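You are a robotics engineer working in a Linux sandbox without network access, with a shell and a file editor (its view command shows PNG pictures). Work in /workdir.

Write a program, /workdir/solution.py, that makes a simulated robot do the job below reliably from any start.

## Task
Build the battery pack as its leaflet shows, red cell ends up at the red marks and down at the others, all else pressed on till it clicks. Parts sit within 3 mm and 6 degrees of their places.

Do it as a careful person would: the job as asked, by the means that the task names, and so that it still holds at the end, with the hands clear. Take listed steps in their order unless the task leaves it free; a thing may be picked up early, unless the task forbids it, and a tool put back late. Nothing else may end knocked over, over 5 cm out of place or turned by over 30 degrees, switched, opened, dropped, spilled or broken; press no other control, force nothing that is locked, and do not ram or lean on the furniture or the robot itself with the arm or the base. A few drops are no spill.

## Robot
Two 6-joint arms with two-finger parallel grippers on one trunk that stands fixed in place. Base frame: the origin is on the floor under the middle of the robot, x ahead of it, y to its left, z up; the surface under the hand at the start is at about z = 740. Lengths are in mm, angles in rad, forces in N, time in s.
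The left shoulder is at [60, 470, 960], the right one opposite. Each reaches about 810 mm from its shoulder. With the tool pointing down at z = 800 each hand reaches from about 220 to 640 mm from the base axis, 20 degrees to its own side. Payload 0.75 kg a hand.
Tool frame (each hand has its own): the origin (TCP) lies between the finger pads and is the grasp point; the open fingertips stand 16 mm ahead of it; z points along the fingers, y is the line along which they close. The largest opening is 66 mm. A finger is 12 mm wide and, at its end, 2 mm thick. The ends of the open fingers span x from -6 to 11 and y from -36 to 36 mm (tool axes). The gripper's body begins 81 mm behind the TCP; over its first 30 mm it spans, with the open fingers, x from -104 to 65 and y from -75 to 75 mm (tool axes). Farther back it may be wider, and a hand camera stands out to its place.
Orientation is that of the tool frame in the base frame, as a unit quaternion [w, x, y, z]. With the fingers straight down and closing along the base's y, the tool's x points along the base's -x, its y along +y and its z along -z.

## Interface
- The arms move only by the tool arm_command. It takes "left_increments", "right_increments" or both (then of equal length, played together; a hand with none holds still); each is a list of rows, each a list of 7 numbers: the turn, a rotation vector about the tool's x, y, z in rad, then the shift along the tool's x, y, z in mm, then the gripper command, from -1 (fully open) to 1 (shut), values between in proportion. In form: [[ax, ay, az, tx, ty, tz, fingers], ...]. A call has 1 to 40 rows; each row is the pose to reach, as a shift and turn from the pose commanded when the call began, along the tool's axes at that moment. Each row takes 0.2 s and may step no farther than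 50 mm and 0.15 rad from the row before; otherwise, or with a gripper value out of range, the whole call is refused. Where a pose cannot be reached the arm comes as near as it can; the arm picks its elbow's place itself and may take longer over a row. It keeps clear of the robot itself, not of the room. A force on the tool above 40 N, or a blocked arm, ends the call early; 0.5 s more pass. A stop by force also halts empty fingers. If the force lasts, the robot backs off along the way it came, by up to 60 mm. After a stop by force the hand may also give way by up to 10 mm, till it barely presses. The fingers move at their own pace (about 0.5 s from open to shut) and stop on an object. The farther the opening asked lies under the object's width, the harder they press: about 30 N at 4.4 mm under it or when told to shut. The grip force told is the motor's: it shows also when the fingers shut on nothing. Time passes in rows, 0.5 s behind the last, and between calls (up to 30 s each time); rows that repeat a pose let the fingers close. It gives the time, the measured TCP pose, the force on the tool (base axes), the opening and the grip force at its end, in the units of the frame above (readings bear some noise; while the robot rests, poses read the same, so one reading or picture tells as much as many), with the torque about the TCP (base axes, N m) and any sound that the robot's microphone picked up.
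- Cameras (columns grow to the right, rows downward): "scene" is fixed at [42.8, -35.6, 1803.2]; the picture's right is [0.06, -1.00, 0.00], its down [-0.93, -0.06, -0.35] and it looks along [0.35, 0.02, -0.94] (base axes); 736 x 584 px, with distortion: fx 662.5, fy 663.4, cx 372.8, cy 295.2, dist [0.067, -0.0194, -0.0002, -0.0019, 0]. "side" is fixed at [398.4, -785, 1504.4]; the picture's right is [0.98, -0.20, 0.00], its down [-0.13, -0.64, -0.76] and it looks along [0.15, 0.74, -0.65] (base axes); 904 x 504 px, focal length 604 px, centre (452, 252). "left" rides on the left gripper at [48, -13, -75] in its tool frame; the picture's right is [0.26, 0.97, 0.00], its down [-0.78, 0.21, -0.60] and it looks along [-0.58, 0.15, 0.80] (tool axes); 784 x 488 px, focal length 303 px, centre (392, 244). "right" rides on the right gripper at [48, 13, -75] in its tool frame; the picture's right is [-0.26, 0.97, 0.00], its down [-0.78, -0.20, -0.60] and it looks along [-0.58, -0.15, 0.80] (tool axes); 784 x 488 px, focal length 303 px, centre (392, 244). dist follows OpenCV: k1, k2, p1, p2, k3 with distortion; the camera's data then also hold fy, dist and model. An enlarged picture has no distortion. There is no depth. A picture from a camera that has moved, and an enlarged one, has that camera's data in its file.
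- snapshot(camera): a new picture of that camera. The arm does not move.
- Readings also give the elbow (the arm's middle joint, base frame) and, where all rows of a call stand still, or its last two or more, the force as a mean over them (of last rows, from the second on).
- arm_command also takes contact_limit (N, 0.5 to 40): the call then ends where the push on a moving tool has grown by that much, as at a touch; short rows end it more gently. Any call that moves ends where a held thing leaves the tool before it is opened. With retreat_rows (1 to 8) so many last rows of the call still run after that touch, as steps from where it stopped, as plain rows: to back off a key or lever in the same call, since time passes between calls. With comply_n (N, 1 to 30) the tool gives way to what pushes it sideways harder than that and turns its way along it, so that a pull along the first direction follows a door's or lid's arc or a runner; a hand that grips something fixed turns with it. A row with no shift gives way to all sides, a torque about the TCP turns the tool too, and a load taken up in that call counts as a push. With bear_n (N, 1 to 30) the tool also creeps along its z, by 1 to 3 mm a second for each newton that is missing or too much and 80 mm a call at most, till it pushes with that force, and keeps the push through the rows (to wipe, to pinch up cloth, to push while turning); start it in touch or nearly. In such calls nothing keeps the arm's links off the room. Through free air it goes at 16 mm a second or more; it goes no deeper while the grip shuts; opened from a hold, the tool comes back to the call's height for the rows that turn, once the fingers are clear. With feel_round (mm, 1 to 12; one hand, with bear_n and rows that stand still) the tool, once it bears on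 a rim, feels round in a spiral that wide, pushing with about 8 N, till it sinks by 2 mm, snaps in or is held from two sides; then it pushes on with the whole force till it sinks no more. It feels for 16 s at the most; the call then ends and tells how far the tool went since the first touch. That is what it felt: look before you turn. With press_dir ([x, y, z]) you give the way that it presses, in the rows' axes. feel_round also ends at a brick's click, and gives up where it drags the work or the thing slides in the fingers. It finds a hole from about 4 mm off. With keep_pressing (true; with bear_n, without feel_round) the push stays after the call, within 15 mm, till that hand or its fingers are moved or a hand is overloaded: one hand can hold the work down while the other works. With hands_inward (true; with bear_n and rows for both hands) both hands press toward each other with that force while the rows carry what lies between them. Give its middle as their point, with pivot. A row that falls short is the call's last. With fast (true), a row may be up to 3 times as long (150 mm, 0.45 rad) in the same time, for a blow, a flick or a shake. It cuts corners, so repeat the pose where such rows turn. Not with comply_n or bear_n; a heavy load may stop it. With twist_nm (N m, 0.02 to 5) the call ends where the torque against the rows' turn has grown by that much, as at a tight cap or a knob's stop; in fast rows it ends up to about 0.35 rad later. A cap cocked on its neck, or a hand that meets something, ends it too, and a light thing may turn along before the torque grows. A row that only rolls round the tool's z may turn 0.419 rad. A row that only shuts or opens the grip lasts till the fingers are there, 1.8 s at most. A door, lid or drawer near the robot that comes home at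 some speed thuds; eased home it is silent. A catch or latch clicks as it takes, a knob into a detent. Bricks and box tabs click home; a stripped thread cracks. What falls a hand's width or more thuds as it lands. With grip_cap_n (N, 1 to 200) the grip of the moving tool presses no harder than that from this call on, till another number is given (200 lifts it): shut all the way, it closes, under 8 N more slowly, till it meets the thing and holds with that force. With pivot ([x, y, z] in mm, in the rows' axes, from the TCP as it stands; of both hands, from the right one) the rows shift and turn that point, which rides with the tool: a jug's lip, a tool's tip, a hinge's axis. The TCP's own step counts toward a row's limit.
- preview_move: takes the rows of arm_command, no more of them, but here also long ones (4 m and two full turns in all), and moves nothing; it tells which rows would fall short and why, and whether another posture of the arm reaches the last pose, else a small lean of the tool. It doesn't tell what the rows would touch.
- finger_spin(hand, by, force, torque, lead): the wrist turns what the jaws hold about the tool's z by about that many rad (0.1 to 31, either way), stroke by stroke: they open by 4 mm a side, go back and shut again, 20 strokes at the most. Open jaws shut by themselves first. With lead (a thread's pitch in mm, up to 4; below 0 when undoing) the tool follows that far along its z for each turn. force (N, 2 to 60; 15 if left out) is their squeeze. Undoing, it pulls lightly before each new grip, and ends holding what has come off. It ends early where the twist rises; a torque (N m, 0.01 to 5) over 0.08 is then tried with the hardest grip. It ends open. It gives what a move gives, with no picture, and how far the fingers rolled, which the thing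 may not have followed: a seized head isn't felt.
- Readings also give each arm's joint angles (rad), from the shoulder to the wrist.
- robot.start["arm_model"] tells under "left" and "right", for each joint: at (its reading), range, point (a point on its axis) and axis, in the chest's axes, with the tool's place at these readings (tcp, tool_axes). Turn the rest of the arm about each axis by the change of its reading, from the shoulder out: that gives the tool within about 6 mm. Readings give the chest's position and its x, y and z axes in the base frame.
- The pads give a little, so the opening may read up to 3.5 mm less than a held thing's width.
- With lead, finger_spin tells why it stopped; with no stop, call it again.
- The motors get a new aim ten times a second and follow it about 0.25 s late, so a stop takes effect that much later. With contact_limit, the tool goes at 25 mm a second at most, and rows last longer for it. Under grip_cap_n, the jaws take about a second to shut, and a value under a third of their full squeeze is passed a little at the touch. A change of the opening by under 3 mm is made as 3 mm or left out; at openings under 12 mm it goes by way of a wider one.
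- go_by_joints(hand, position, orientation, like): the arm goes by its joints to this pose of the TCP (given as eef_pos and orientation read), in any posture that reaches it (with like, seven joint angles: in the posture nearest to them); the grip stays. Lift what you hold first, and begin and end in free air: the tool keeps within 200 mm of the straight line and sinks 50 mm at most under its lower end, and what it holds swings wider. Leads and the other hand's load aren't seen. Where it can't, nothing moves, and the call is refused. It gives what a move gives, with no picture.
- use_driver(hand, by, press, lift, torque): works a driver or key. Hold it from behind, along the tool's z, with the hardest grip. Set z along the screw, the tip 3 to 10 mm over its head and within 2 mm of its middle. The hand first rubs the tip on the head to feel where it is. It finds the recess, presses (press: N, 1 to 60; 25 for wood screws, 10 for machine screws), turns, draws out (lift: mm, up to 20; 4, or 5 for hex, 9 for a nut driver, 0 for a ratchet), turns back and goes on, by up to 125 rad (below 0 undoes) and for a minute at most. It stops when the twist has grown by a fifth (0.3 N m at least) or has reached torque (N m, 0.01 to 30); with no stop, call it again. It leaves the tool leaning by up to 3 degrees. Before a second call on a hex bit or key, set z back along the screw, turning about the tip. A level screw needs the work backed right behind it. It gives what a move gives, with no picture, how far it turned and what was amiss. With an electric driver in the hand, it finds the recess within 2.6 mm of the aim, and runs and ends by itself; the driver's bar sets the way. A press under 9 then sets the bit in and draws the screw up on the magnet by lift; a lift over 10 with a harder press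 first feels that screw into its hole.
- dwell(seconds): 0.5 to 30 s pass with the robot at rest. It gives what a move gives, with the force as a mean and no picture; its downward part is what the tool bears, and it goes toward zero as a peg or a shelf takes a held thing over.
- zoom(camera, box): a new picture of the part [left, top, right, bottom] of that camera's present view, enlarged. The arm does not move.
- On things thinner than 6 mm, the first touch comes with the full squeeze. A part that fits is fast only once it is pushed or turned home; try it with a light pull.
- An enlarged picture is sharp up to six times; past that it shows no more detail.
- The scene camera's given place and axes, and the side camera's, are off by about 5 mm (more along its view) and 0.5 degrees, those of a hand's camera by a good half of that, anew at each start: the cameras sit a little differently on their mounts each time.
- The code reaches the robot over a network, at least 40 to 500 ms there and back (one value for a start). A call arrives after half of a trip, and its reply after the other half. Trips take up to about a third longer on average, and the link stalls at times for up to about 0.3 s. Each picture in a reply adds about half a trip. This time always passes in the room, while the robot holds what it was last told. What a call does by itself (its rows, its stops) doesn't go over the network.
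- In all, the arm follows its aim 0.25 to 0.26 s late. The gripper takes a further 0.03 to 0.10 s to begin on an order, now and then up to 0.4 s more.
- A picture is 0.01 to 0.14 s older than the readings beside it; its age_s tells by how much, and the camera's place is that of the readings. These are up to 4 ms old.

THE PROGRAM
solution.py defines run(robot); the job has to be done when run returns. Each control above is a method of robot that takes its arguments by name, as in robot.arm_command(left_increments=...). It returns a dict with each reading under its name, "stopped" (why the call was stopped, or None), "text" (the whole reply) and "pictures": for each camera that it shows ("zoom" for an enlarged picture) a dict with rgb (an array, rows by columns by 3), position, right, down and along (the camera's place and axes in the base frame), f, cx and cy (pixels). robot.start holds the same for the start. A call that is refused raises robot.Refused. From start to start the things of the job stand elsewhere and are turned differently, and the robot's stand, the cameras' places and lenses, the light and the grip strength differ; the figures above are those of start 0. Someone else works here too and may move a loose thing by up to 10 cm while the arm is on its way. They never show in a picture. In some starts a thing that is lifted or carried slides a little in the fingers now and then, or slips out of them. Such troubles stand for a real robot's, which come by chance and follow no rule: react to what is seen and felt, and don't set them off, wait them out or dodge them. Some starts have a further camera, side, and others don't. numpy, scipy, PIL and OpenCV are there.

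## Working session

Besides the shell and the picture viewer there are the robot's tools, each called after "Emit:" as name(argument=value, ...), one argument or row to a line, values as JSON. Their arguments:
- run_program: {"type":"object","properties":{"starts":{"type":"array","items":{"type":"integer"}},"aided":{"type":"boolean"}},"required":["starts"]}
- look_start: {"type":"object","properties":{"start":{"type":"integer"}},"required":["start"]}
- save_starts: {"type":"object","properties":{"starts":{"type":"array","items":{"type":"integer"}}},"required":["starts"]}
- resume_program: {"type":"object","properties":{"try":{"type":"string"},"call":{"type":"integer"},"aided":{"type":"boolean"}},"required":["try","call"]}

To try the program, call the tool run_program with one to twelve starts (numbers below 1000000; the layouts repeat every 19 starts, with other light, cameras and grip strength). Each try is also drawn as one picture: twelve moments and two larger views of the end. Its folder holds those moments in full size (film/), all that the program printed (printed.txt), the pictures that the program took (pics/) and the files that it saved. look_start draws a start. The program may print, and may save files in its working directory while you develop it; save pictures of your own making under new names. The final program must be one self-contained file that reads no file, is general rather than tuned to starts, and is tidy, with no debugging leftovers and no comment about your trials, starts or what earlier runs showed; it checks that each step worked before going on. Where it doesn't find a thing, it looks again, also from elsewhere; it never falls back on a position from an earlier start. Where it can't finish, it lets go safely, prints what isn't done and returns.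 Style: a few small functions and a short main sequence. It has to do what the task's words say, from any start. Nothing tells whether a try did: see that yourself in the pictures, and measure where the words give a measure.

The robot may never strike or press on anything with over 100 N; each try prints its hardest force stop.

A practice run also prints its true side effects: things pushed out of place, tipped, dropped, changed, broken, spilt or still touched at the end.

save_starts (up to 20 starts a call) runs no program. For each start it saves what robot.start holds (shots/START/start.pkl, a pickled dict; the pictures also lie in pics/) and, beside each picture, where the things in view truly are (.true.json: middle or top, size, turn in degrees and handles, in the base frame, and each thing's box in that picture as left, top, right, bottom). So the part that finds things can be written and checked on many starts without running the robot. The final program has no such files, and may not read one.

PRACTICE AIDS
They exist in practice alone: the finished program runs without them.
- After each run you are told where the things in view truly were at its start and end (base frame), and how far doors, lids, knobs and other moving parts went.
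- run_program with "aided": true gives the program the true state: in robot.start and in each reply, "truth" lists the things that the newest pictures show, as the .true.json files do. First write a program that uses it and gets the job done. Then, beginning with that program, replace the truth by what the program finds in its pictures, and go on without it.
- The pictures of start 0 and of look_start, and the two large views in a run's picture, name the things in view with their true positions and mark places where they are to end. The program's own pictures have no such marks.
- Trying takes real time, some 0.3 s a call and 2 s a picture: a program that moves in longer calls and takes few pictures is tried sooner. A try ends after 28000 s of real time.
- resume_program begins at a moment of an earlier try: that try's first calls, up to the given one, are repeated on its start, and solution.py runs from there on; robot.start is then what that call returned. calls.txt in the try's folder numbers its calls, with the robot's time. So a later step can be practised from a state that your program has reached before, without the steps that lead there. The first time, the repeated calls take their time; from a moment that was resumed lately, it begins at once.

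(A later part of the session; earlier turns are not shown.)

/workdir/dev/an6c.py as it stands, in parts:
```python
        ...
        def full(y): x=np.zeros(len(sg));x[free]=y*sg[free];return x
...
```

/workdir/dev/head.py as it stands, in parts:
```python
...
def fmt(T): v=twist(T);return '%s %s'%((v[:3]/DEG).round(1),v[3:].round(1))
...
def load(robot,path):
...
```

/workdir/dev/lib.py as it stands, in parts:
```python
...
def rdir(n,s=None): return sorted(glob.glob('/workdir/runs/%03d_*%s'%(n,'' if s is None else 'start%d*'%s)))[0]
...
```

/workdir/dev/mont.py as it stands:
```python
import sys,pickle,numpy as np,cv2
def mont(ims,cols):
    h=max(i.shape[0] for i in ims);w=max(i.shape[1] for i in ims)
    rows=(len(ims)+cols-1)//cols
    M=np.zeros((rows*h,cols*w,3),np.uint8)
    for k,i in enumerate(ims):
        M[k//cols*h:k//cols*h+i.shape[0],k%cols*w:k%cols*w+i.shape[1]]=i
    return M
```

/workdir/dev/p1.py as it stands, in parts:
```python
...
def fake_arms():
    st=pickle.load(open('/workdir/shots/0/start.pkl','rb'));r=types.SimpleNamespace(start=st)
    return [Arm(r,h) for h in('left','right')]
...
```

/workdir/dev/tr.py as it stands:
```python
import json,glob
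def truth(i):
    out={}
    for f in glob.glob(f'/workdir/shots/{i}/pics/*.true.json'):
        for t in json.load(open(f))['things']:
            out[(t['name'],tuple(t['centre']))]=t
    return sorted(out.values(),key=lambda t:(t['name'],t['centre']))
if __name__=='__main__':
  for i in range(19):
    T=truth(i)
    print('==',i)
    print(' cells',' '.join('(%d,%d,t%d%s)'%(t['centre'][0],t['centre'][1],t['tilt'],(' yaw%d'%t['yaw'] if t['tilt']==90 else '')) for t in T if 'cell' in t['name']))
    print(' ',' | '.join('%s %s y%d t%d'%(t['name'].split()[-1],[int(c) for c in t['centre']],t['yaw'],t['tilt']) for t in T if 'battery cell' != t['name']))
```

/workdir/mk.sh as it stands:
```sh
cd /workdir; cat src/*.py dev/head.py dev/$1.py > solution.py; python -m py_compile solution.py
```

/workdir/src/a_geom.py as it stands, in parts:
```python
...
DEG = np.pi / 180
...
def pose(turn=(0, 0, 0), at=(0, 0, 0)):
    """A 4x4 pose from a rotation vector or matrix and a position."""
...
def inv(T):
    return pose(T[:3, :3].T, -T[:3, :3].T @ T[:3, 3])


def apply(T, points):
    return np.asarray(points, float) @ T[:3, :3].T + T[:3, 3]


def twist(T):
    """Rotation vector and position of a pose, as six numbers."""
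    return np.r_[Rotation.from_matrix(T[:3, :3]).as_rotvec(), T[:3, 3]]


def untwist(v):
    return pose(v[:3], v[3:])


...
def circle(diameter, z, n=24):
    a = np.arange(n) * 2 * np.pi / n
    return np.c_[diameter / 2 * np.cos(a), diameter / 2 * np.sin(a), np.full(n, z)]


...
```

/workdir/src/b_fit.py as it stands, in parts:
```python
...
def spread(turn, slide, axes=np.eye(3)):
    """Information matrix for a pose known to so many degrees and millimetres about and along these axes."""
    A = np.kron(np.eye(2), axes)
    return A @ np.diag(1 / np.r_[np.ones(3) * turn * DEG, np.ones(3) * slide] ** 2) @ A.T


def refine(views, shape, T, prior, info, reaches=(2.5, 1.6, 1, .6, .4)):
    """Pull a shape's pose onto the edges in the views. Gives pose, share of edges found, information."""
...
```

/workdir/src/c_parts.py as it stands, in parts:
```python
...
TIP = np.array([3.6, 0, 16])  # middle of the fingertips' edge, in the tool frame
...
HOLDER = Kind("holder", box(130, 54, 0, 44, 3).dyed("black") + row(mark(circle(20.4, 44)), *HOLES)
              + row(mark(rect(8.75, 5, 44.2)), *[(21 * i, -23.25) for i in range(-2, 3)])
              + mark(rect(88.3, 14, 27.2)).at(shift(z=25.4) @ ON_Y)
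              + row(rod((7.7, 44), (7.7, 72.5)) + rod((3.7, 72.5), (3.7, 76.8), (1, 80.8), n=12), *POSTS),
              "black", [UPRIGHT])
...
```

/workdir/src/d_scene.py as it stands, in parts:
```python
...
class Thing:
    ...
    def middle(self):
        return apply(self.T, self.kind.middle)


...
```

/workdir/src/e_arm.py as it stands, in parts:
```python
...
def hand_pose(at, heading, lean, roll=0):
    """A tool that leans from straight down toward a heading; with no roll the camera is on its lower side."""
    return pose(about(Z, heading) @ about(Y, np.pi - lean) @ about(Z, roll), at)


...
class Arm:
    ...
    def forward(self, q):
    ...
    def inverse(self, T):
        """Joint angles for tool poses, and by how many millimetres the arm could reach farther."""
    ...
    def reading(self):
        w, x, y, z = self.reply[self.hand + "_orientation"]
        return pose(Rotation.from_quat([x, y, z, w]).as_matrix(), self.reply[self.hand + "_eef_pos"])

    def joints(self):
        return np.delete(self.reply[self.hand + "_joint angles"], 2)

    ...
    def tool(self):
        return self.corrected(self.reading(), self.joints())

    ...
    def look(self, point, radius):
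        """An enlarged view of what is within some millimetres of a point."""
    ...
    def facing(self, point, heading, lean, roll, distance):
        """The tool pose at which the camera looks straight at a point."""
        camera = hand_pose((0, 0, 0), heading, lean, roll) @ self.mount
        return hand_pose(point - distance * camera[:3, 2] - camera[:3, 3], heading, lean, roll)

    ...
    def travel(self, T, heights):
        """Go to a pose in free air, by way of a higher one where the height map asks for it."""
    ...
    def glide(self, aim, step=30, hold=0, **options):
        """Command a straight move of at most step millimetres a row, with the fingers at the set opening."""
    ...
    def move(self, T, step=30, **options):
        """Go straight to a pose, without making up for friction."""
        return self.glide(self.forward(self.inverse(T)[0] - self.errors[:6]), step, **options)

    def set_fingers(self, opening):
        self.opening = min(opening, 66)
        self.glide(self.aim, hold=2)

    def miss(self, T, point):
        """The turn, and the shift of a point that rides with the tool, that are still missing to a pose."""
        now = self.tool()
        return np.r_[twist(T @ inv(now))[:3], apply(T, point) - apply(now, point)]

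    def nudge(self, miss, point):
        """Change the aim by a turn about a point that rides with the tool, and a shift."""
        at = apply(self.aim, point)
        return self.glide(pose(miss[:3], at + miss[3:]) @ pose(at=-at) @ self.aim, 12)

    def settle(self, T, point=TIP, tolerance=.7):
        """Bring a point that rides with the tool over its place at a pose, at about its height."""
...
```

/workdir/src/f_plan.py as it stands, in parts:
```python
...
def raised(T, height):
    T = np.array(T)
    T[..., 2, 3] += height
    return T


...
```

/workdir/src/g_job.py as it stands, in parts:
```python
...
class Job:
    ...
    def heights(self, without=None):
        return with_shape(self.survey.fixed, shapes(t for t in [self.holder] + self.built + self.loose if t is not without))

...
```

```bash
cd /workdir && cat shots/*/pics/*.true.json | grep -o '"name": "[a-z ]*"' | sort | uniq -c; cat > dev/x9.py <<'E'
def dev_main(robot):
    job=load(robot,'/workdir/runs/010_start1/state73.pkl');L,R=job.arms;h=job.heights();H=job.holder.T
    L.travel(L.facing(job.holder.middle(),-50*DEG,25*DEG,0,320),h)
    def hp():
        v=L.look(job.holder.middle(),80);T,q,_=refine([v],HOLDER.shape,H,H,spread(5,10),(6,4,2.5,1.6,1,.6,.4));return fmt(inv(H)@T)+' q%.2f'%q
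    print('holder',hp())
    T=hand_pose(apply(H,(-1,0,0))*[1,0,0]+[0,-115,780],60*DEG,35*DEG)@pose(at=-TIP)
    R.opening=0;R.travel(raised(T,90),h);R.set_fingers(0);R.move(raised(T,10));R.settle(T);print(R.miss(T,TIP))
    for k in range(12):
        R.nudge(np.array([0,0,0,0,3,0.]),TIP);print(k,apply(R.tool(),TIP),R.reply['right_ft_force'],R.reply['stopped'])
    print('holder',hp())
    R.move(T);R.move(raised(T,90))
    T=hand_pose(apply(H,(31.5,0,44)),45*DEG,33*DEG)@pose(at=-TIP)
    R.move(raised(T,60));R.move(raised(T,10));R.settle(raised(T,5))
    for k in range(14):
        R.nudge(np.array([0,0,0,0,0,-3.]),TIP);m=R.miss(T,TIP);print(k,m[:3]/DEG,m[3:],R.reply['right_ft_force'],R.reply['stopped'])
        if R.reply['stopped']: break
    print(R.reply['text'][:600])
    R.move(raised(T,80))
E
bash mk.sh x9
```

```text
    760 "name": "battery cell"
     76 "name": "battery lid"
     76 "name": "blade fuse"
     76 "name": "charge gauge"
     76 "name": "protection board"
     76 "name": "release button"
     76 "name": "terminal block"
```

Emit:
resume_program(
  try="runs/010_start1",
  call=73,
)

```text
start 1: the program ran to its end; ended at 123 s after 49 calls; force stops 1, the hardest at 54 N; side effects: none; picture: runs/012_start1/film.png
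truly, at the start (base frame, mm): battery cell middle [556.0, 234.0, 783.0], turned -90.0 degrees; battery cell middle [556.0, 90.0, 783.0], turned -90.0 degrees; battery cell middle [469.0, 125.0, 783.0], turned -57.0 degrees; battery cell middle [496.0, 282.0, 783.0], turned -90.0 degrees; battery cell middle [587.0, 132.0, 783.0], turned -63.0 degrees; battery cell middle [452.0, 174.0, 783.0], turned 129.0 degrees; battery cell middle [556.0, 186.0, 783.0], turned -90.0 degrees; battery cell middle [459.0, 17.0, 783.0], turned 123.0 degrees; battery cell middle [556.0, 282.0, 783.0], turned -90.0 degrees; battery cell middle [433.0, 239.0, 783.0], turned -55.0 degrees; protection board middle [466.0, -220.0, 767.0], turned -90.0 degrees; blade fuse middle [280.0, 21.0, 745.0], turned 42.0 degrees; terminal block middle [381.0, -144.0, 765.0], turned 108.0 degrees; charge gauge middle [391.0, -2.0, 759.0], turned 105.0 degrees; battery lid middle [561.0, -220.0, 781.0], turned -90.0 degrees; release button middle [572.0, 31.0, 758.0], turned 132.0 degrees
truly, at the end (base frame, mm): battery cell middle [556.0, 234.0, 783.0], turned -90.0 degrees; battery cell middle [556.0, 90.0, 783.0], turned -90.0 degrees; battery cell middle [469.0, 125.0, 783.0], turned -57.0 degrees; battery cell middle [496.0, 282.0, 783.0], turned -90.0 degrees; battery cell middle [587.0, 132.0, 783.0], turned -63.0 degrees; battery cell middle [452.0, 174.0, 783.0], turned 129.0 degrees; battery cell middle [556.0, 186.0, 783.0], turned -90.0 degrees; battery cell middle [459.0, 17.0, 783.0], turned 123.0 degrees; battery cell middle [556.0, 282.0, 783.0], turned -90.0 degrees; battery cell middle [433.0, 239.0, 783.0], turned -55.0 degrees; protection board middle [466.0, -220.0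, 767.0], turned -90.0 degrees; blade fuse middle [280.0, 21.0, 745.0], turned 42.0 degrees; terminal block middle [381.0, -144.0, 765.0], turned 109.0 degrees; charge gauge middle [391.0, -2.0, 759.0], turned 104.0 degrees; battery lid middle [561.0, -220.0, 781.0], turned -90.0 degrees; release button middle [572.0, 31.0, 758.0], turned 132.0 degrees
holder [0.2 0.2 0.2] [-0.   0.3  0. ] q0.68
[-0.  -0.  -0.  -0.2 -0.5  0.2]
0 [ 509.8 -114.   780.9] [-6.5, -4.0, 1.7] None
1 [ 508.8 -110.9  780.9] [-6.5, -3.4, 2.2] None
2 [ 510.2 -108.6  781.4] [-7.7, -4.3, 1.7] None
3 [ 509.5 -105.9  780.9] [-6.7, -3.9, 2.6] None
4 [ 509.4 -102.9  780.9] [-6.9, -4.7, 1.8] None
5 [ 510.6 -100.3  780.8] [-6.8, -4.7, 2.6] None
6 [511.7 -99.3 780.9] [-5.9, -5.5, 3.4] None
7 [510.9 -96.5 780. ] [-5.8, -6.2, 2.4] None
8 [511.7 -93.2 780.3] [-6.2, -4.0, 1.9] None
9 [511.4 -90.4 780.3] [-7.2, -5.4, 3.3] None
10 [511.6 -87.7 780. ] [-7.3, -5.3, 3.3] None
11 [511.5 -84.7 780.7] [-6.4, -6.1, 3.9] None
holder [0.3 0.1 1.2] [ 5.2  1.3 -0.2] q0.46
0 [-0.  -0.2 -0. ] [ 0.4  0.9 -1.7] [-3.6, -3.6, 4.0] None
1 [-0.1  0.  -0. ] [-0.1  0.6 -1.6] [-6.8, -5.9, 8.3] None
2 [-0.3  0.2 -0.1] [-1.2 -0.8 -1.9] [-8.1, -6.2, 9.3] None
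3 [-0.5  0.5 -0.2] [-2.5 -1.4 -1.5] [-8.1, -5.9, 11.6] None
4 [-0.8  0.8 -0.1] [-3.5 -2.4 -1.5] [-9.0, -8.4, 14.6] None
5 [-0.9  1.  -0.2] [-4.7 -3.6 -1.5] [-8.3, -8.2, 16.7] None
6 [-1.1  1.2 -0.1] [-5.6 -4.2 -1.5] [-8.9, -7.7, 18.4] None
7 [-1.4  1.4 -0.1] [-6.6 -5.  -1.4] [-9.4, -8.1, 18.7] None
8 [-1.6  1.7 -0. ] [-7.8 -5.9 -1.2] [-10.6, -10.1, 21.2] None
9 [-1.9  2.  -0. ] [-9.  -7.3 -1.2] [-10.4, -10.7, 23.5] None
10 [-2.1  2.3 -0. ] [-9.6 -7.8 -1.4] [-11.8, -10.2, 25.3] None
11 [-2.3  2.5 -0.1] [-10.7  -8.9  -1.3] [-13.0, -11.3, 26.6] None
12 [-2.5  2.8  0.1] [-12.   -9.7  -1.1] [-12.9, -11.2, 28.1] None
13 [-2.8  2.9  0.1] [-13.3 -11.1  -1.1] [-13.5, -12.4, 29.2] None
t: 121.0
left_eef_pos: [351.4, 100.6, 893.9]
left_orientation: [0.198, 0.419, 0.881, -0.093]
left_ft_force: [-0.1, 0.6, 0.5]
left_moment: [-0.01, -0.03, -0.01]
left_width: 66.0
left_gripper_force: 0.1
left_joint angles: [0.906, 0.251, 0.0, 1.888, -0.019, 0.562, 0.031]
left_elbow: [141.1, 365.9, 1236.1]
right_eef_pos: [520.2, -55.1, 814.1]
right_orientation: [0.306, -0.377, 0.866, 0.118]
right_ft_force: [-13.5, -12.4, 29.2]
right_moment: [-0.3, 0.35, 0.04]
right_width: 0.0
right_gripper_force: 0.0
right_joint angles: [0.723, 0.749, 0.0, 1.417, 0.115, 0.311, -0.199]
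right_elbow: [246.0, -306.0,
```

```bash
cd /workdir/dev; cat > q3.py <<'E'
from lib import *
L=pickle.load(open(rdir(12,1)+'/log.pkl','rb'))
for n,name,k,r,m in L:
    if 'refused' in name: print(n,name,r['text'][:300])
    elif r.get('stopped'): print(n,name,len(k.get('right_increments',[])),r['stopped'],r['right_eef_pos'],r['right_ft_force']);print([l for l in r['text'].split('\n') if not l.startswith(('left','right'))])
for n,name,k,r,m in L[-17:]:
    if 'right_width' in r: print(n,r['t'],r['right_eef_pos'],r['right_ft_force'],r['right_moment'],np.delete(r['right_joint angles'],2).round(3).tolist())
E
python q3.py
```

```text
102 arm_command 2 stopped in row 2 (right hand): the force on the tool passed its limit at 54 N (the readings are from after the stop); the commanded pose is now the measured one [508.8, -64.0, 818.2] [4.1, 3.5, -6.7]
['t: 105.5', 'chest position: [0.0, -0.0, 959.8]', 'chest axes: [[1.0, 0.0, 0.0], [0.0, 1.0, 0.0], [0.0, 0.0, 1.0]]', 'stops so far: 1, the hardest at 54 N', 'stopped in row 2 (right hand): the force on the tool passed its limit at 54 N (the readings are from after the stop); the commanded pose is now the measured one']
106 108.8 [508.4, -64.3, 823.2] [0.6, -0.4, 3.6] [-0.17, 0.16, 0.02] [0.723, 0.702, 1.447, 0.096, 0.387, -0.18]
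107 109.6 [507.7, -65.5, 817.7] [-2.4, -3.5, 2.0] [0.17, -0.11, -0.06] [0.723, 0.71, 1.447, 0.096, 0.387, -0.18]
108 110.4 [507.3, -65.9, 814.9] [-3.6, -3.6, 4.0] [-0.06, 0.1, -0.03] [0.723, 0.716, 1.447, 0.096, 0.387, -0.18]
109 111.2 [507.7, -65.7, 814.8] [-6.8, -5.9, 8.3] [-0.21, 0.25, 0.04] [0.723, 0.716, 1.445, 0.096, 0.384, -0.18]
110 112.0 [508.8, -64.4, 815.0] [-8.1, -6.2, 9.3] [-0.26, 0.24, 0.05] [0.723, 0.719, 1.442, 0.098, 0.379, -0.183]
111 112.8 [510.0, -63.9, 814.6] [-8.1, -5.9, 11.6] [-0.25, 0.29, 0.02] [0.723, 0.723, 1.442, 0.099, 0.37, -0.185]
112 113.7 [510.9, -63.0, 814.6] [-9.0, -8.4, 14.6] [-0.26, 0.26, 0.09] [0.723, 0.724, 1.438, 0.101, 0.365, -0.187]
113 114.5 [512.1, -61.8, 814.6] [-8.3, -8.2, 16.7] [-0.26, 0.34, 0.03] [0.723, 0.728, 1.435, 0.101, 0.36, -0.187]
114 115.3 [512.9, -61.3, 814.6] [-8.9, -7.7, 18.4] [-0.27, 0.29, 0.09] [0.723, 0.73, 1.435, 0.103, 0.354, -0.188]
115 116.1 [513.9, -60.6, 814.5] [-9.4, -8.1, 18.7] [-0.34, 0.28, 0.09] [0.723, 0.731, 1.433, 0.105, 0.347, -0.19]
116 117.0 [515.0, -59.8, 814.3] [-10.6, -10.1, 21.2] [-0.3, 0.32, 0.09] [0.723, 0.735, 1.431, 0.108, 0.339, -0.192]
117 117.8 [516.2, -58.5, 814.2] [-10.4, -10.7, 23.5] [-0.36, 0.33, 0.06] [0.723, 0.738, 1.428, 0.108, 0.333, -0.192]
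118 118.6 [516.7, -58.1, 814.4] [-11.8, -10.2, 25.3] [-0.34, 0.34, 0.08] [0.723, 0.74, 1.428, 0.11, 0.328, -0.194]
119 119.4 [517.7, -57.1, 814.3] [-13.0, -11.3, 26.6] [-0.3, 0.36, 0.05] [0.723, 0.742, 1.426, 0.112, 0.321, -0.195]
120 120.2 [519.0, -56.3, 814.1] [-12.9, -11.2, 28.1] [-0.33, 0.35, 0.05] [0.723, 0.745, 1.422, 0.113, 0.316, -0.197]
121 121.0 [520.2, -55.1, 814.1] [-13.5, -12.4, 29.2] [-0.3, 0.35, 0.04] [0.723, 0.749, 1.417, 0.115, 0.311, -0.199]
122 122.7 [505.0, -65.8, 899.5] [1.0, 0.3, -5.0] [0.19, -0.15, -0.06] [0.723, 0.565, 1.412, 0.084, 0.557, -0.166]
```

```bash
cd /workdir && cat > dev/x10.py <<'E'
def dev_main(robot):
    job=load(robot,'/workdir/runs/010_start1/state73.pkl');h=job.heights();H=job.holder.T;out=[];rng=np.random.default_rng(0)
    for A,head in zip(job.arms,(-60,70)):
        T=hand_pose(apply(H,(0,0,150)),head*DEG,38*DEG,np.pi*.9*(A.side<0));A.travel(T,h);q0=A.inverse(A.aim)[0]
        ramp=np.r_[np.arange(0,8),np.arange(8,-8,-1),np.arange(-8,0),0]*.005
        for k in range(60):
            dq=ramp[k]*np.array([1,1,-1,1,1,1]) if k<len(ramp) else rng.normal(0,.012,6)
            A.glide(A.forward(q0+dq));r=A.reply
            out.append((A.side,q0+dq,A.joints(),A.reading(),r[A.hand+'_ft_force'],r[A.hand+'_moment'],r['t']))
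        for k in range(2):
            A.reply=r=robot.dwell(seconds=4);out.append((A.side,q0+dq,A.joints(),A.reading(),r[A.hand+'_ft_force'],r[A.hand+'_moment'],r['t']))
        A.travel(A.home,h)
    pickle.dump(out,open('j.pkl','wb'))
E
bash mk.sh x10
```

```text
(no output)
```

Emit:
resume_program(
  try="runs/010_start1",
  call=73,
)

```text
start 1: the program ran to its end; ended at 206 s after 128 calls; force stops 0; side effects: none; picture: runs/013_start1/film.png
truly, at the start (base frame, mm): battery cell middle [556.0, 234.0, 783.0], turned -90.0 degrees; battery cell middle [556.0, 90.0, 783.0], turned -90.0 degrees; battery cell middle [469.0, 125.0, 783.0], turned -57.0 degrees; battery cell middle [496.0, 282.0, 783.0], turned -90.0 degrees; battery cell middle [587.0, 132.0, 783.0], turned -63.0 degrees; battery cell middle [452.0, 174.0, 783.0], turned 129.0 degrees; battery cell middle [556.0, 186.0, 783.0], turned -90.0 degrees; battery cell middle [459.0, 17.0, 783.0], turned 123.0 degrees; battery cell middle [556.0, 282.0, 783.0], turned -90.0 degrees; battery cell middle [433.0, 239.0, 783.0], turned -55.0 degrees; protection board middle [466.0, -220.0, 767.0], turned -90.0 degrees; blade fuse middle [280.0, 21.0, 745.0], turned 42.0 degrees; terminal block middle [381.0, -144.0, 765.0], turned 108.0 degrees; charge gauge middle [391.0, -2.0, 759.0], turned 105.0 degrees; battery lid middle [561.0, -220.0, 781.0], turned -90.0 degrees; release button middle [572.0, 31.0, 758.0], turned 132.0 degrees
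truly, at the end (base frame, mm): battery cell middle [556.0, 234.0, 783.0], turned -90.0 degrees; battery cell middle [556.0, 90.0, 783.0], turned -90.0 degrees; battery cell middle [469.0, 125.0, 783.0], turned -57.0 degrees; battery cell middle [496.0, 282.0, 783.0], turned -90.0 degrees; battery cell middle [587.0, 132.0, 783.0], turned -63.0 degrees; battery cell middle [452.0, 174.0, 783.0], turned 129.0 degrees; battery cell middle [556.0, 186.0, 783.0], turned -90.0 degrees; battery cell middle [459.0, 17.0, 783.0], turned 123.0 degrees; battery cell middle [556.0, 282.0, 783.0], turned -90.0 degrees; battery cell middle [433.0, 239.0, 783.0], turned -55.0 degrees; protection board middle [466.0, -220.0, 767.0], turned -90.0 degrees; blade fuse middle [280.0, 21.0, 745.0], turned 42.0 degrees; terminal block middle [381.0, -144.0, 765.0], turned 108.0 degrees; charge gauge middle [391.0, -2.0, 759.0], turned 105.0 degrees; battery lid middle [561.0, -220.0, 781.0], turned -90.0 degrees; release button middle [572.0, 31.0, 758.0], turned 132.0 degrees
```

```bash
cd /workdir/dev; cat > q4.py <<'E'
from p1 import *
import matplotlib;matplotlib.use('Agg');import matplotlib.pyplot as plt
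E
python -c "import matplotlib" 2>&1; cat > q4.py <<'E'
from p1 import *
out=pickle.load(open(rdir(13,1)+'/j.pkl','rb'));arms=fake_arms();im=np.full((600,1500,3),255,np.uint8)
for row_,A in enumerate(arms):
    D=[o for o in out if o[0]==A.side];c=np.array([o[1] for o in D]);q=np.array([o[2] for o in D])
    print('fk-reading',np.mean([twist(inv(A.forward(o[2]))@o[3]) for o in D],0),np.std([twist(inv(A.forward(o[2]))@o[3])[3:] for o in D],0))
    tau=[]
    for o in D:
        T=A.forward(o[2]);J=np.array([np.r_[twist(A.forward(o[2]+1e-5*e)@inv(T))[:3],(A.forward(o[2]+1e-5*e)-T)[:3,3]/1000]/1e-5 for e in np.eye(6)]);tau.append(-J@np.r_[o[5],o[4]])
    tau=np.array(tau)
    for j in range(6):
        e=c[:,j]-q[:,j];k,b=np.polyfit(e,tau[:,j],1);dq=np.diff(q[:,j]);up,dn=e[1:][dq>.0015]*1000,e[1:][dq<-.0015]*1000
        print(A.hand,j,'kp %.0f off %.2f res %.2f'%(k,b,np.std(tau[:,j]-k*e-b)),'up %.1f+-%.1f dn %.1f+-%.1f'%(up.mean(),up.std(),dn.mean(),dn.std()),'creep',(q[-1,j]-q[-3,j])*1000)
        P=np.c_[(c[:,j]-c[0,j])*2800+125+250*j,-(q[:,j]-c[0,j])*2800+150+300*row_].astype(np.int32)
        cv2.polylines(im,[P[:33]],False,(0,0,0));[cv2.circle(im,tuple(p),2,(0,0,255),-1) for p in P[33:]]
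cv2.imwrite('/workdir/v/a.png',im)
E
python q4.py
```

```text
Traceback (most recent call last):
  File "<string>", line 1, in <module>
    import matplotlib
ModuleNotFoundError: No module named 'matplotlib'
fk-reading [-0.   -0.   -0.   -0.11 -0.08 -0.46] [0.34 0.43 0.33]
left 0 kp -65 off 0.03 res 0.43 up 1.3+-1.8 dn -2.2+-1.7 creep 0.0
left 1 kp 7 off -0.45 res 0.92 up -9.8+-5.0 dn -37.2+-10.9 creep -4.0000000000000036
left 2 kp 198 off 1.71 res 1.65 up -2.1+-4.8 dn -14.5+-6.5 creep -5.000000000000004
left 3 kp 13 off 0.02 res 0.12 up 5.0+-3.3 dn 0.1+-4.2 creep -2.0000000000000018
left 4 kp -58 off -0.16 res 1.70 up -1.2+-4.7 dn -1.2+-4.1 creep 2.0000000000000018
left 5 kp 3 off 0.01 res 0.07 up 0.6+-3.2 dn 0.3+-3.8 creep 0.0
fk-reading [ 0.   -0.    0.    0.01 -0.27 -0.35] [0.41 0.31 0.29]
right 0 kp -81 off 0.04 res 0.59 up 2.1+-1.9 dn -1.2+-2.1 creep 0.0
right 1 kp 50 off 0.65 res 0.74 up -10.8+-6.4 dn -37.9+-8.3 creep 0.0
right 2 kp 202 off 1.05 res 1.19 up -1.3+-5.7 dn -9.1+-5.2 creep -8.000000000000007
right 3 kp 15 off 0.03 res 0.17 up 2.6+-5.6 dn -0.4+-4.4 creep -10.000000000000009
right 4 kp -46 off -0.09 res 1.23 up 0.1+-3.8 dn -5.7+-4.3 creep 2.9999999999998916
right 5 kp 1 off 0.00 res 0.05 up 0.2+-3.6 dn 2.3+-5.5 creep 9.000000000000119
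```

View /workdir/v/a.png

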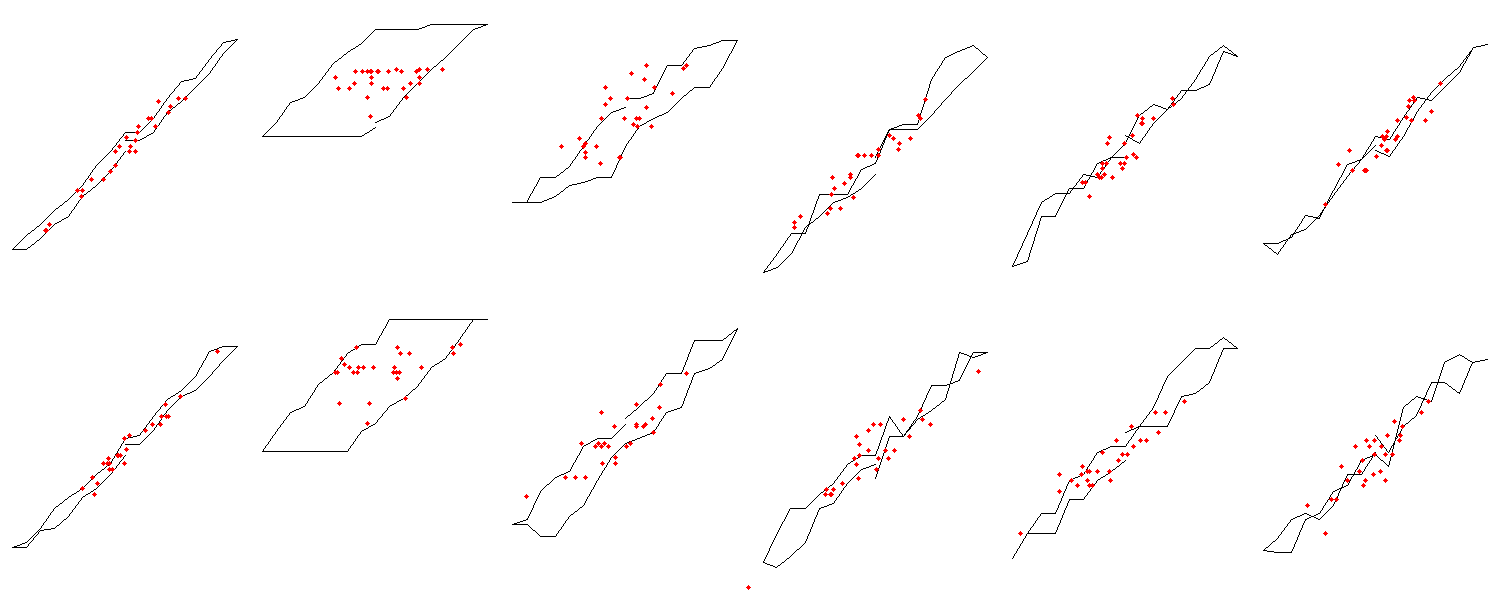

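```bash
cd /workdir/dev; cat > q5.py <<'E'
from p1 import *
out=pickle.load(open(rdir(13,1)+'/j.pkl','rb'));arms=fake_arms()
for A in arms:
    D=[o for o in out if o[0]==A.side]
    for o in D[-6:]: print('%.1f'%o[6],(o[2]-o[1])*1000,o[3][:3,3],(o[3]-A.forward(o[1]))[:3,3],o[4])
    e=np.array([o[2]-o[1] for o in D])*1000;print(np.corrcoef(e[:33].T));print('autocorr',[round(np.corrcoef(e[34:59,j],e[35:60,j])[0,1],2) for j in range(6)])
    dc=np.diff([o[1] for o in D],axis=0)*1000;print('vs step',[round(np.polyfit(dc[33:59,j],e[34:60,j],1)[0],2) for j in range(6)],e[34:60].std(0))
E
python q5.py
```

```text
128.0 [-0.24 13.16  7.21  0.09  7.88  2.09] [518.8 -15.3 882. ] [ -3.2    2.56 -11.84] [-7.5, 8.2, 1.3]
129.0 [-0.46 32.21 24.1  -0.52  0.98 -2.28] [508.1 -32.4 887.9] [ -5.17   5.62 -31.51] [0.5, 0.4, -3.7]
129.8 [ 2.84 26.91 11.48  4.3  -4.53 -1.49] [510.  -29.9 887.5] [ -4.06   1.49 -21.71] [9.2, -10.0, -1.1]
130.6 [-4.23 29.18 16.51  2.95  3.17 -3.74] [510.2 -26.3 885.6] [ -2.09   6.36 -25.45] [-2.6, 3.1, -3.6]
135.2 [-4.23 27.18 13.51  0.95  5.17 -3.74] [510.  -27.4 887.4] [ -2.29   5.26 -23.65] [-1.1, 1.2, -1.7]
139.9 [-4.23 25.18 11.51  0.95  5.17 -3.74] [510.  -27.6 888.6] [ -2.29   5.06 -22.45] [0.4, 1.3, -2.5]
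[[ 1.    0.64 -0.66  0.39  0.29  0.5 ]
 [ 0.64  1.   -0.94  0.21  0.51  0.31]
 [-0.66 -0.94  1.   -0.3  -0.63 -0.33]
 [ 0.39  0.21 -0.3   1.    0.26 -0.4 ]
 [ 0.29  0.51 -0.63  0.26  1.    0.08]
 [ 0.5   0.31 -0.33 -0.4   0.08  1.  ]]
autocorr [np.float64(0.09), np.float64(-0.19), np.float64(0.22), np.float64(0.26), np.float64(0.04), np.float64(0.05)]
vs step [np.float64(-0.01), np.float64(-0.51), np.float64(-0.46), np.float64(-0.14), np.float64(-0.08), np.float64(-0.16)] [2.48 9.9  8.83 4.23 4.01 4.14]
192.0 [ 1.63 19.88  1.53 -3.78 -1.86  3.52] [505.  -30.8 881.1] [ -1.61  -1.08 -12.44] [0.8, 1.2, 0.1]
192.8 [-0.16 35.09  0.56 -7.99  6.43 -2.22] [510.7 -32.7 886.1] [ -3.29  -2.53 -22.79] [-1.5, -1.0, -2.8]
193.7 [-2.68 40.78  2.86  6.83  1.92 -7.3 ] [503.6 -27.1 882.8] [ -2.31  -2.72 -25.43] [11.4, 8.9, -2.8]
194.5 [ -4.89  17.42  12.05  11.64   2.49 -14.4 ] [516.1 -40.4 882.7] [ -2.91  -4.16 -15.12] [-3.9, -3.5, -0.9]
199.1 [-4.89 17.42  4.05  1.64  5.49 -5.4 ] [518.  -40.  885.5] [ -1.01  -3.76 -12.32] [-1.0, -0.6, 0.9]
203.8 [-4.89 17.42  4.05  1.64  5.49 -5.4 ] [517.9 -39.8 885.3] [ -1.11  -3.56 -12.52] [-0.3, -1.1, 0.4]
[[ 1.    0.64 -0.71  0.22  0.63  0.42]
 [ 0.64  1.   -0.78  0.57  0.58  0.11]
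 [-0.71 -0.78  1.   -0.52 -0.91 -0.24]
 [ 0.22  0.57 -0.52  1.    0.38 -0.55]
 [ 0.63  0.58 -0.91  0.38  1.    0.28]
 [ 0.42  0.11 -0.24 -0.55  0.28  1.  ]]
autocorr [np.float64(0.48), np.float64(-0.21), np.float64(0.15), np.float64(0.11), np.float64(-0.32), np.float64(0.24)]
vs step [np.float64(-0.01), np.float64(-0.46), np.float64(-0.31), np.float64(-0.14), np.float64(-0.2), np.float64(-0.06)] [ 2.46 11.87  6.41  5.82  5.21  5.43]
```

```bash
cd /workdir && cat > dev/x11.py <<'E'
def dev_main(robot):
    job=load(robot,'/workdir/runs/010_start1/state73.pkl');h=job.heights();H=job.holder.T;A=job.arms[1]
    T=hand_pose(apply(H,(0,0,170)),70*DEG,38*DEG);A.travel(T,h)
    def show(tag,n=5,how='dwell'):
        p=[A.reading()[:3,3]-A.aim[:3,3]];t0=A.reply['t']
        for k in range(n):
            if how=='dwell': A.reply=robot.dwell(seconds=.5)
            else: A.glide(A.aim)
            p.append(A.reading()[:3,3]-A.aim[:3,3])
        print(tag,'%.1f'%(A.reply['t']-t0),' '.join(str(x) for x in p))
    show('travel')
    for d,kw,how in(((0,0,-20),{},'dwell'),((0,0,-3),{},'dwell'),((3,0,0),{},'dwell'),((0,3,0),{},'dwell'),((0,0,0),{},'dwell'),((0,0,0),{},'rows'),((0,0,-3),{},'rows'),((0,0,-3),dict(step=.8),'dwell'),((-3,0,0),dict(step=.8),'dwell'),((0,0,-3),dict(hold=4),'dwell'),((0,-3,0),dict(hold=4),'dwell'),((0,0,-3),dict(contact_limit=20),'dwell'),((0,0,-3),dict(contact_limit=20),'dwell')):
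        A.glide(pose(at=d)@A.aim,**kw);show('%s%s%s'%(d,kw,how),how=how)
E
bash mk.sh x11
```

```text
(no output)
```

Emit:
resume_program(
  try="runs/010_start1",
  call=73,
)

```text
start 1: the program ran to its end; ended at 168 s after 84 calls; force stops 0; side effects: none; picture: runs/014_start1/film.png
truly, at the start (base frame, mm): battery cell middle [556.0, 234.0, 783.0], turned -90.0 degrees; battery cell middle [556.0, 90.0, 783.0], turned -90.0 degrees; battery cell middle [469.0, 125.0, 783.0], turned -57.0 degrees; battery cell middle [496.0, 282.0, 783.0], turned -90.0 degrees; battery cell middle [587.0, 132.0, 783.0], turned -63.0 degrees; battery cell middle [452.0, 174.0, 783.0], turned 129.0 degrees; battery cell middle [556.0, 186.0, 783.0], turned -90.0 degrees; battery cell middle [459.0, 17.0, 783.0], turned 123.0 degrees; battery cell middle [556.0, 282.0, 783.0], turned -90.0 degrees; battery cell middle [433.0, 239.0, 783.0], turned -55.0 degrees; protection board middle [466.0, -220.0, 767.0], turned -90.0 degrees; blade fuse middle [280.0, 21.0, 745.0], turned 42.0 degrees; terminal block middle [381.0, -144.0, 765.0], turned 108.0 degrees; charge gauge middle [391.0, -2.0, 759.0], turned 105.0 degrees; battery lid middle [561.0, -220.0, 781.0], turned -90.0 degrees; release button middle [572.0, 31.0, 758.0], turned 132.0 degrees
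truly, at the end (base frame, mm): battery cell middle [556.0, 234.0, 783.0], turned -90.0 degrees; battery cell middle [556.0, 90.0, 783.0], turned -90.0 degrees; battery cell middle [469.0, 125.0, 783.0], turned -57.0 degrees; battery cell middle [496.0, 282.0, 783.0], turned -90.0 degrees; battery cell middle [587.0, 132.0, 783.0], turned -63.0 degrees; battery cell middle [452.0, 174.0, 783.0], turned 129.0 degrees; battery cell middle [556.0, 186.0, 783.0], turned -90.0 degrees; battery cell middle [459.0, 17.0, 783.0], turned 123.0 degrees; battery cell middle [556.0, 282.0, 783.0], turned -90.0 degrees; battery cell middle [433.0, 239.0, 783.0], turned -55.0 degrees; protection board middle [466.0, -220.0, 767.0], turned -90.0 degrees; blade fuse middle [280.0, 21.0, 745.0], turned 42.0 degrees; terminal block middle [381.0, -144.0, 765.0], turned 108.0 degrees; charge gauge middle [391.0, -2.0, 759.0], turned 105.0 degrees; battery lid middle [561.0, -220.0, 781.0], turned -90.0 degrees; release button middle [572.0, 31.0, 758.0], turned 132.0 degrees
travel 5.5 [ -5.6  -2.  -10.8] [ -4.7  -2.5 -11.3] [ -4.5  -2.4 -11.2] [ -4.3  -2.3 -11.2] [ -4.2  -2.3 -11.1] [ -4.2  -2.  -11. ]
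(0, 0, -20){}dwell 5.6 [-2.4 -1.2 -5.3] [-2.5 -1.2 -5.7] [-2.5 -1.2 -5.9] [-2.6 -1.2 -6.3] [-2.5 -1.3 -6.6] [-2.5 -1.4 -6.9]
(0, 0, -3){}dwell 5.5 [-2.  -1.  -5.9] [-2.2 -1.1 -6.6] [-2.3 -1.2 -7. ] [-2.4 -1.4 -7.4] [-2.5 -1.4 -7.7] [-2.8 -1.5 -8. ]
(3, 0, 0){}dwell 5.6 [ -4.9  -1.7 -10.4] [ -4.6  -1.7 -10.3] [ -4.5  -1.6 -10.3] [ -4.4  -1.6 -10.3] [ -4.4  -1.5 -10.2] [ -4.3  -1.4 -10.2]
(0, 3, 0){}dwell 5.6 [ -2.8  -3.4 -10.5] [ -2.8  -3.2 -10.5] [ -2.7  -3.2 -10.5] [ -2.7  -3.1 -10.5] [ -2.6  -3.  -10.5] [ -2.6  -2.9 -10.5]
(0, 0, 0){}dwell 5.6 [ -2.6  -2.9 -10.6] [ -2.5  -2.9 -10.6] [ -2.7  -2.9 -10.8] [ -2.7  -2.9 -10.8] [ -2.7  -2.8 -10.9] [ -2.7  -2.8 -11. ]
(0, 0, 0){}rows 4.1 [ -2.7  -2.8 -11. ] [ -2.7  -2.7 -11.1] [ -2.7  -2.7 -11.1] [ -2.7  -2.7 -11.2] [ -2.7  -2.7 -11.2] [ -2.7  -2.7 -11.3]
(0, 0, -3){}rows 4.2 [-2.4 -2.7 -8.6] [-2.4 -2.8 -8.8] [-2.5 -2.8 -9. ] [-2.7 -2.7 -9.3] [-2.7 -2.7 -9.5] [-2.8 -2.7 -9.6]
(0, 0, -3){'step': 0.8}dwell 5.8 [-2.3 -2.3 -6.6] [-2.2 -2.4 -7.5] [-2.2 -2.4 -7.7] [-2.3 -2.4 -7.9] [-2.3 -2.2 -8.2] [-2.3 -2.2 -8.4]
(-3, 0, 0){'step': 0.8}dwell 5.5 [ -0.8  -3.8 -12.7] [ -0.9  -3.8 -12.9] [ -1.   -3.8 -13.1] [ -1.1  -3.9 -13.2] [ -1.1  -3.7 -13.2] [ -1.2  -3.7 -13.3]
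(0, 0, -3){'hold': 4}dwell 5.5 [ -1.   -3.4 -10.6] [ -1.1  -3.6 -10.8] [ -1.2  -3.6 -11. ] [ -1.3  -3.7 -11.2] [ -1.5  -3.6 -11.6] [ -1.6  -3.6 -11.8]
(0, -3, 0){'hold': 4}dwell 5.6 [ -3.   -1.2 -13.7] [ -3.1  -1.3 -13.8] [ -3.1  -1.4 -14. ] [ -3.2  -1.5 -14.1] [ -3.2  -1.5 -14.2] [ -3.2  -1.6 -14.2]
(0, 0, -3){'contact_limit': 20}dwell 5.5 [ -2.9  -1.1 -10.9] [ -3.   -1.2 -11.1] [ -2.9  -1.3 -11.3] [ -2.9  -1.4 -11.5] [ -2.9  -1.5 -11.6] [ -3.   -1.5 -11.8]
(0, 0, -3){'contact_limit': 20}dwell 5.5 [ -3.1  -1.6 -10. ] [ -3.2  -1.7 -10.2] [ -3.2  -1.8 -10.5] [ -3.1  -1.9 -10.8] [ -3.1  -1.9 -10.9] [ -3.2  -2.  -11.1]
```

```bash
cd /workdir/dev; cat > q6.py <<'E'
from p1 import *
A=fake_arms()[1]
L=pickle.load(open(rdir(12,1)+'/log.pkl','rb'));aim=None;E=[];Tq=[]
for n,name,k,r,m in L:
    if 'right_width' not in r: continue
    A.reply=r
    if name=='go_by_joints' and k['hand']=='right': aim=A.forward(np.delete(k['like'],2))
    if 'right_increments' in k: aim=aim@untwist(np.array(k['right_increments'][-1][:6]))
    if r['stopped']: aim=A.reading()
    if 109<=n<=121:
        q=A.joints();T=A.forward(q);J=np.array([np.r_[twist(A.forward(q+1e-5*e)@inv(T))[:3],(A.forward(q+1e-5*e)-T)[:3,3]/1000]/1e-5 for e in np.eye(6)])
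        Tq.append(-J@np.r_[r['right_moment'],r['right_ft_force']]);E.append(A.inverse(aim)[0]-q)
E,Tq=np.array(E),np.array(Tq);np.set_printoptions(precision=2)
for j in range(6): print(j,'kp %.0f'%np.polyfit(E[:,j],Tq[:,j],1)[0],(E[::3,j]*1000).round(),Tq[::3,j])
E
python q6.py
```

```text
0 kp 1739583898180690 [3. 3. 3. 3. 3.] [-0.15  0.03 -0.27 -0.29  0.06]
1 kp 259 [50. 60. 73. 83. 94.] [ 3.38  6.73  9.2  12.79 14.96]
2 kp 304 [ 1.  7. 10. 12. 19.] [-0.31  0.89  2.34  3.73  4.44]
3 kp 6 [-22. -23. -24. -25. -25.] [-0.    0.06  0.04 -0.03 -0.06]
4 kp 151 [-3. -2. -1.  1.  2.] [-0.89 -0.7  -0.25  0.05  0.24]
5 kp 11 [27. 31. 30. 29. 30.] [0.02 0.07 0.1  0.06 0.01]
```

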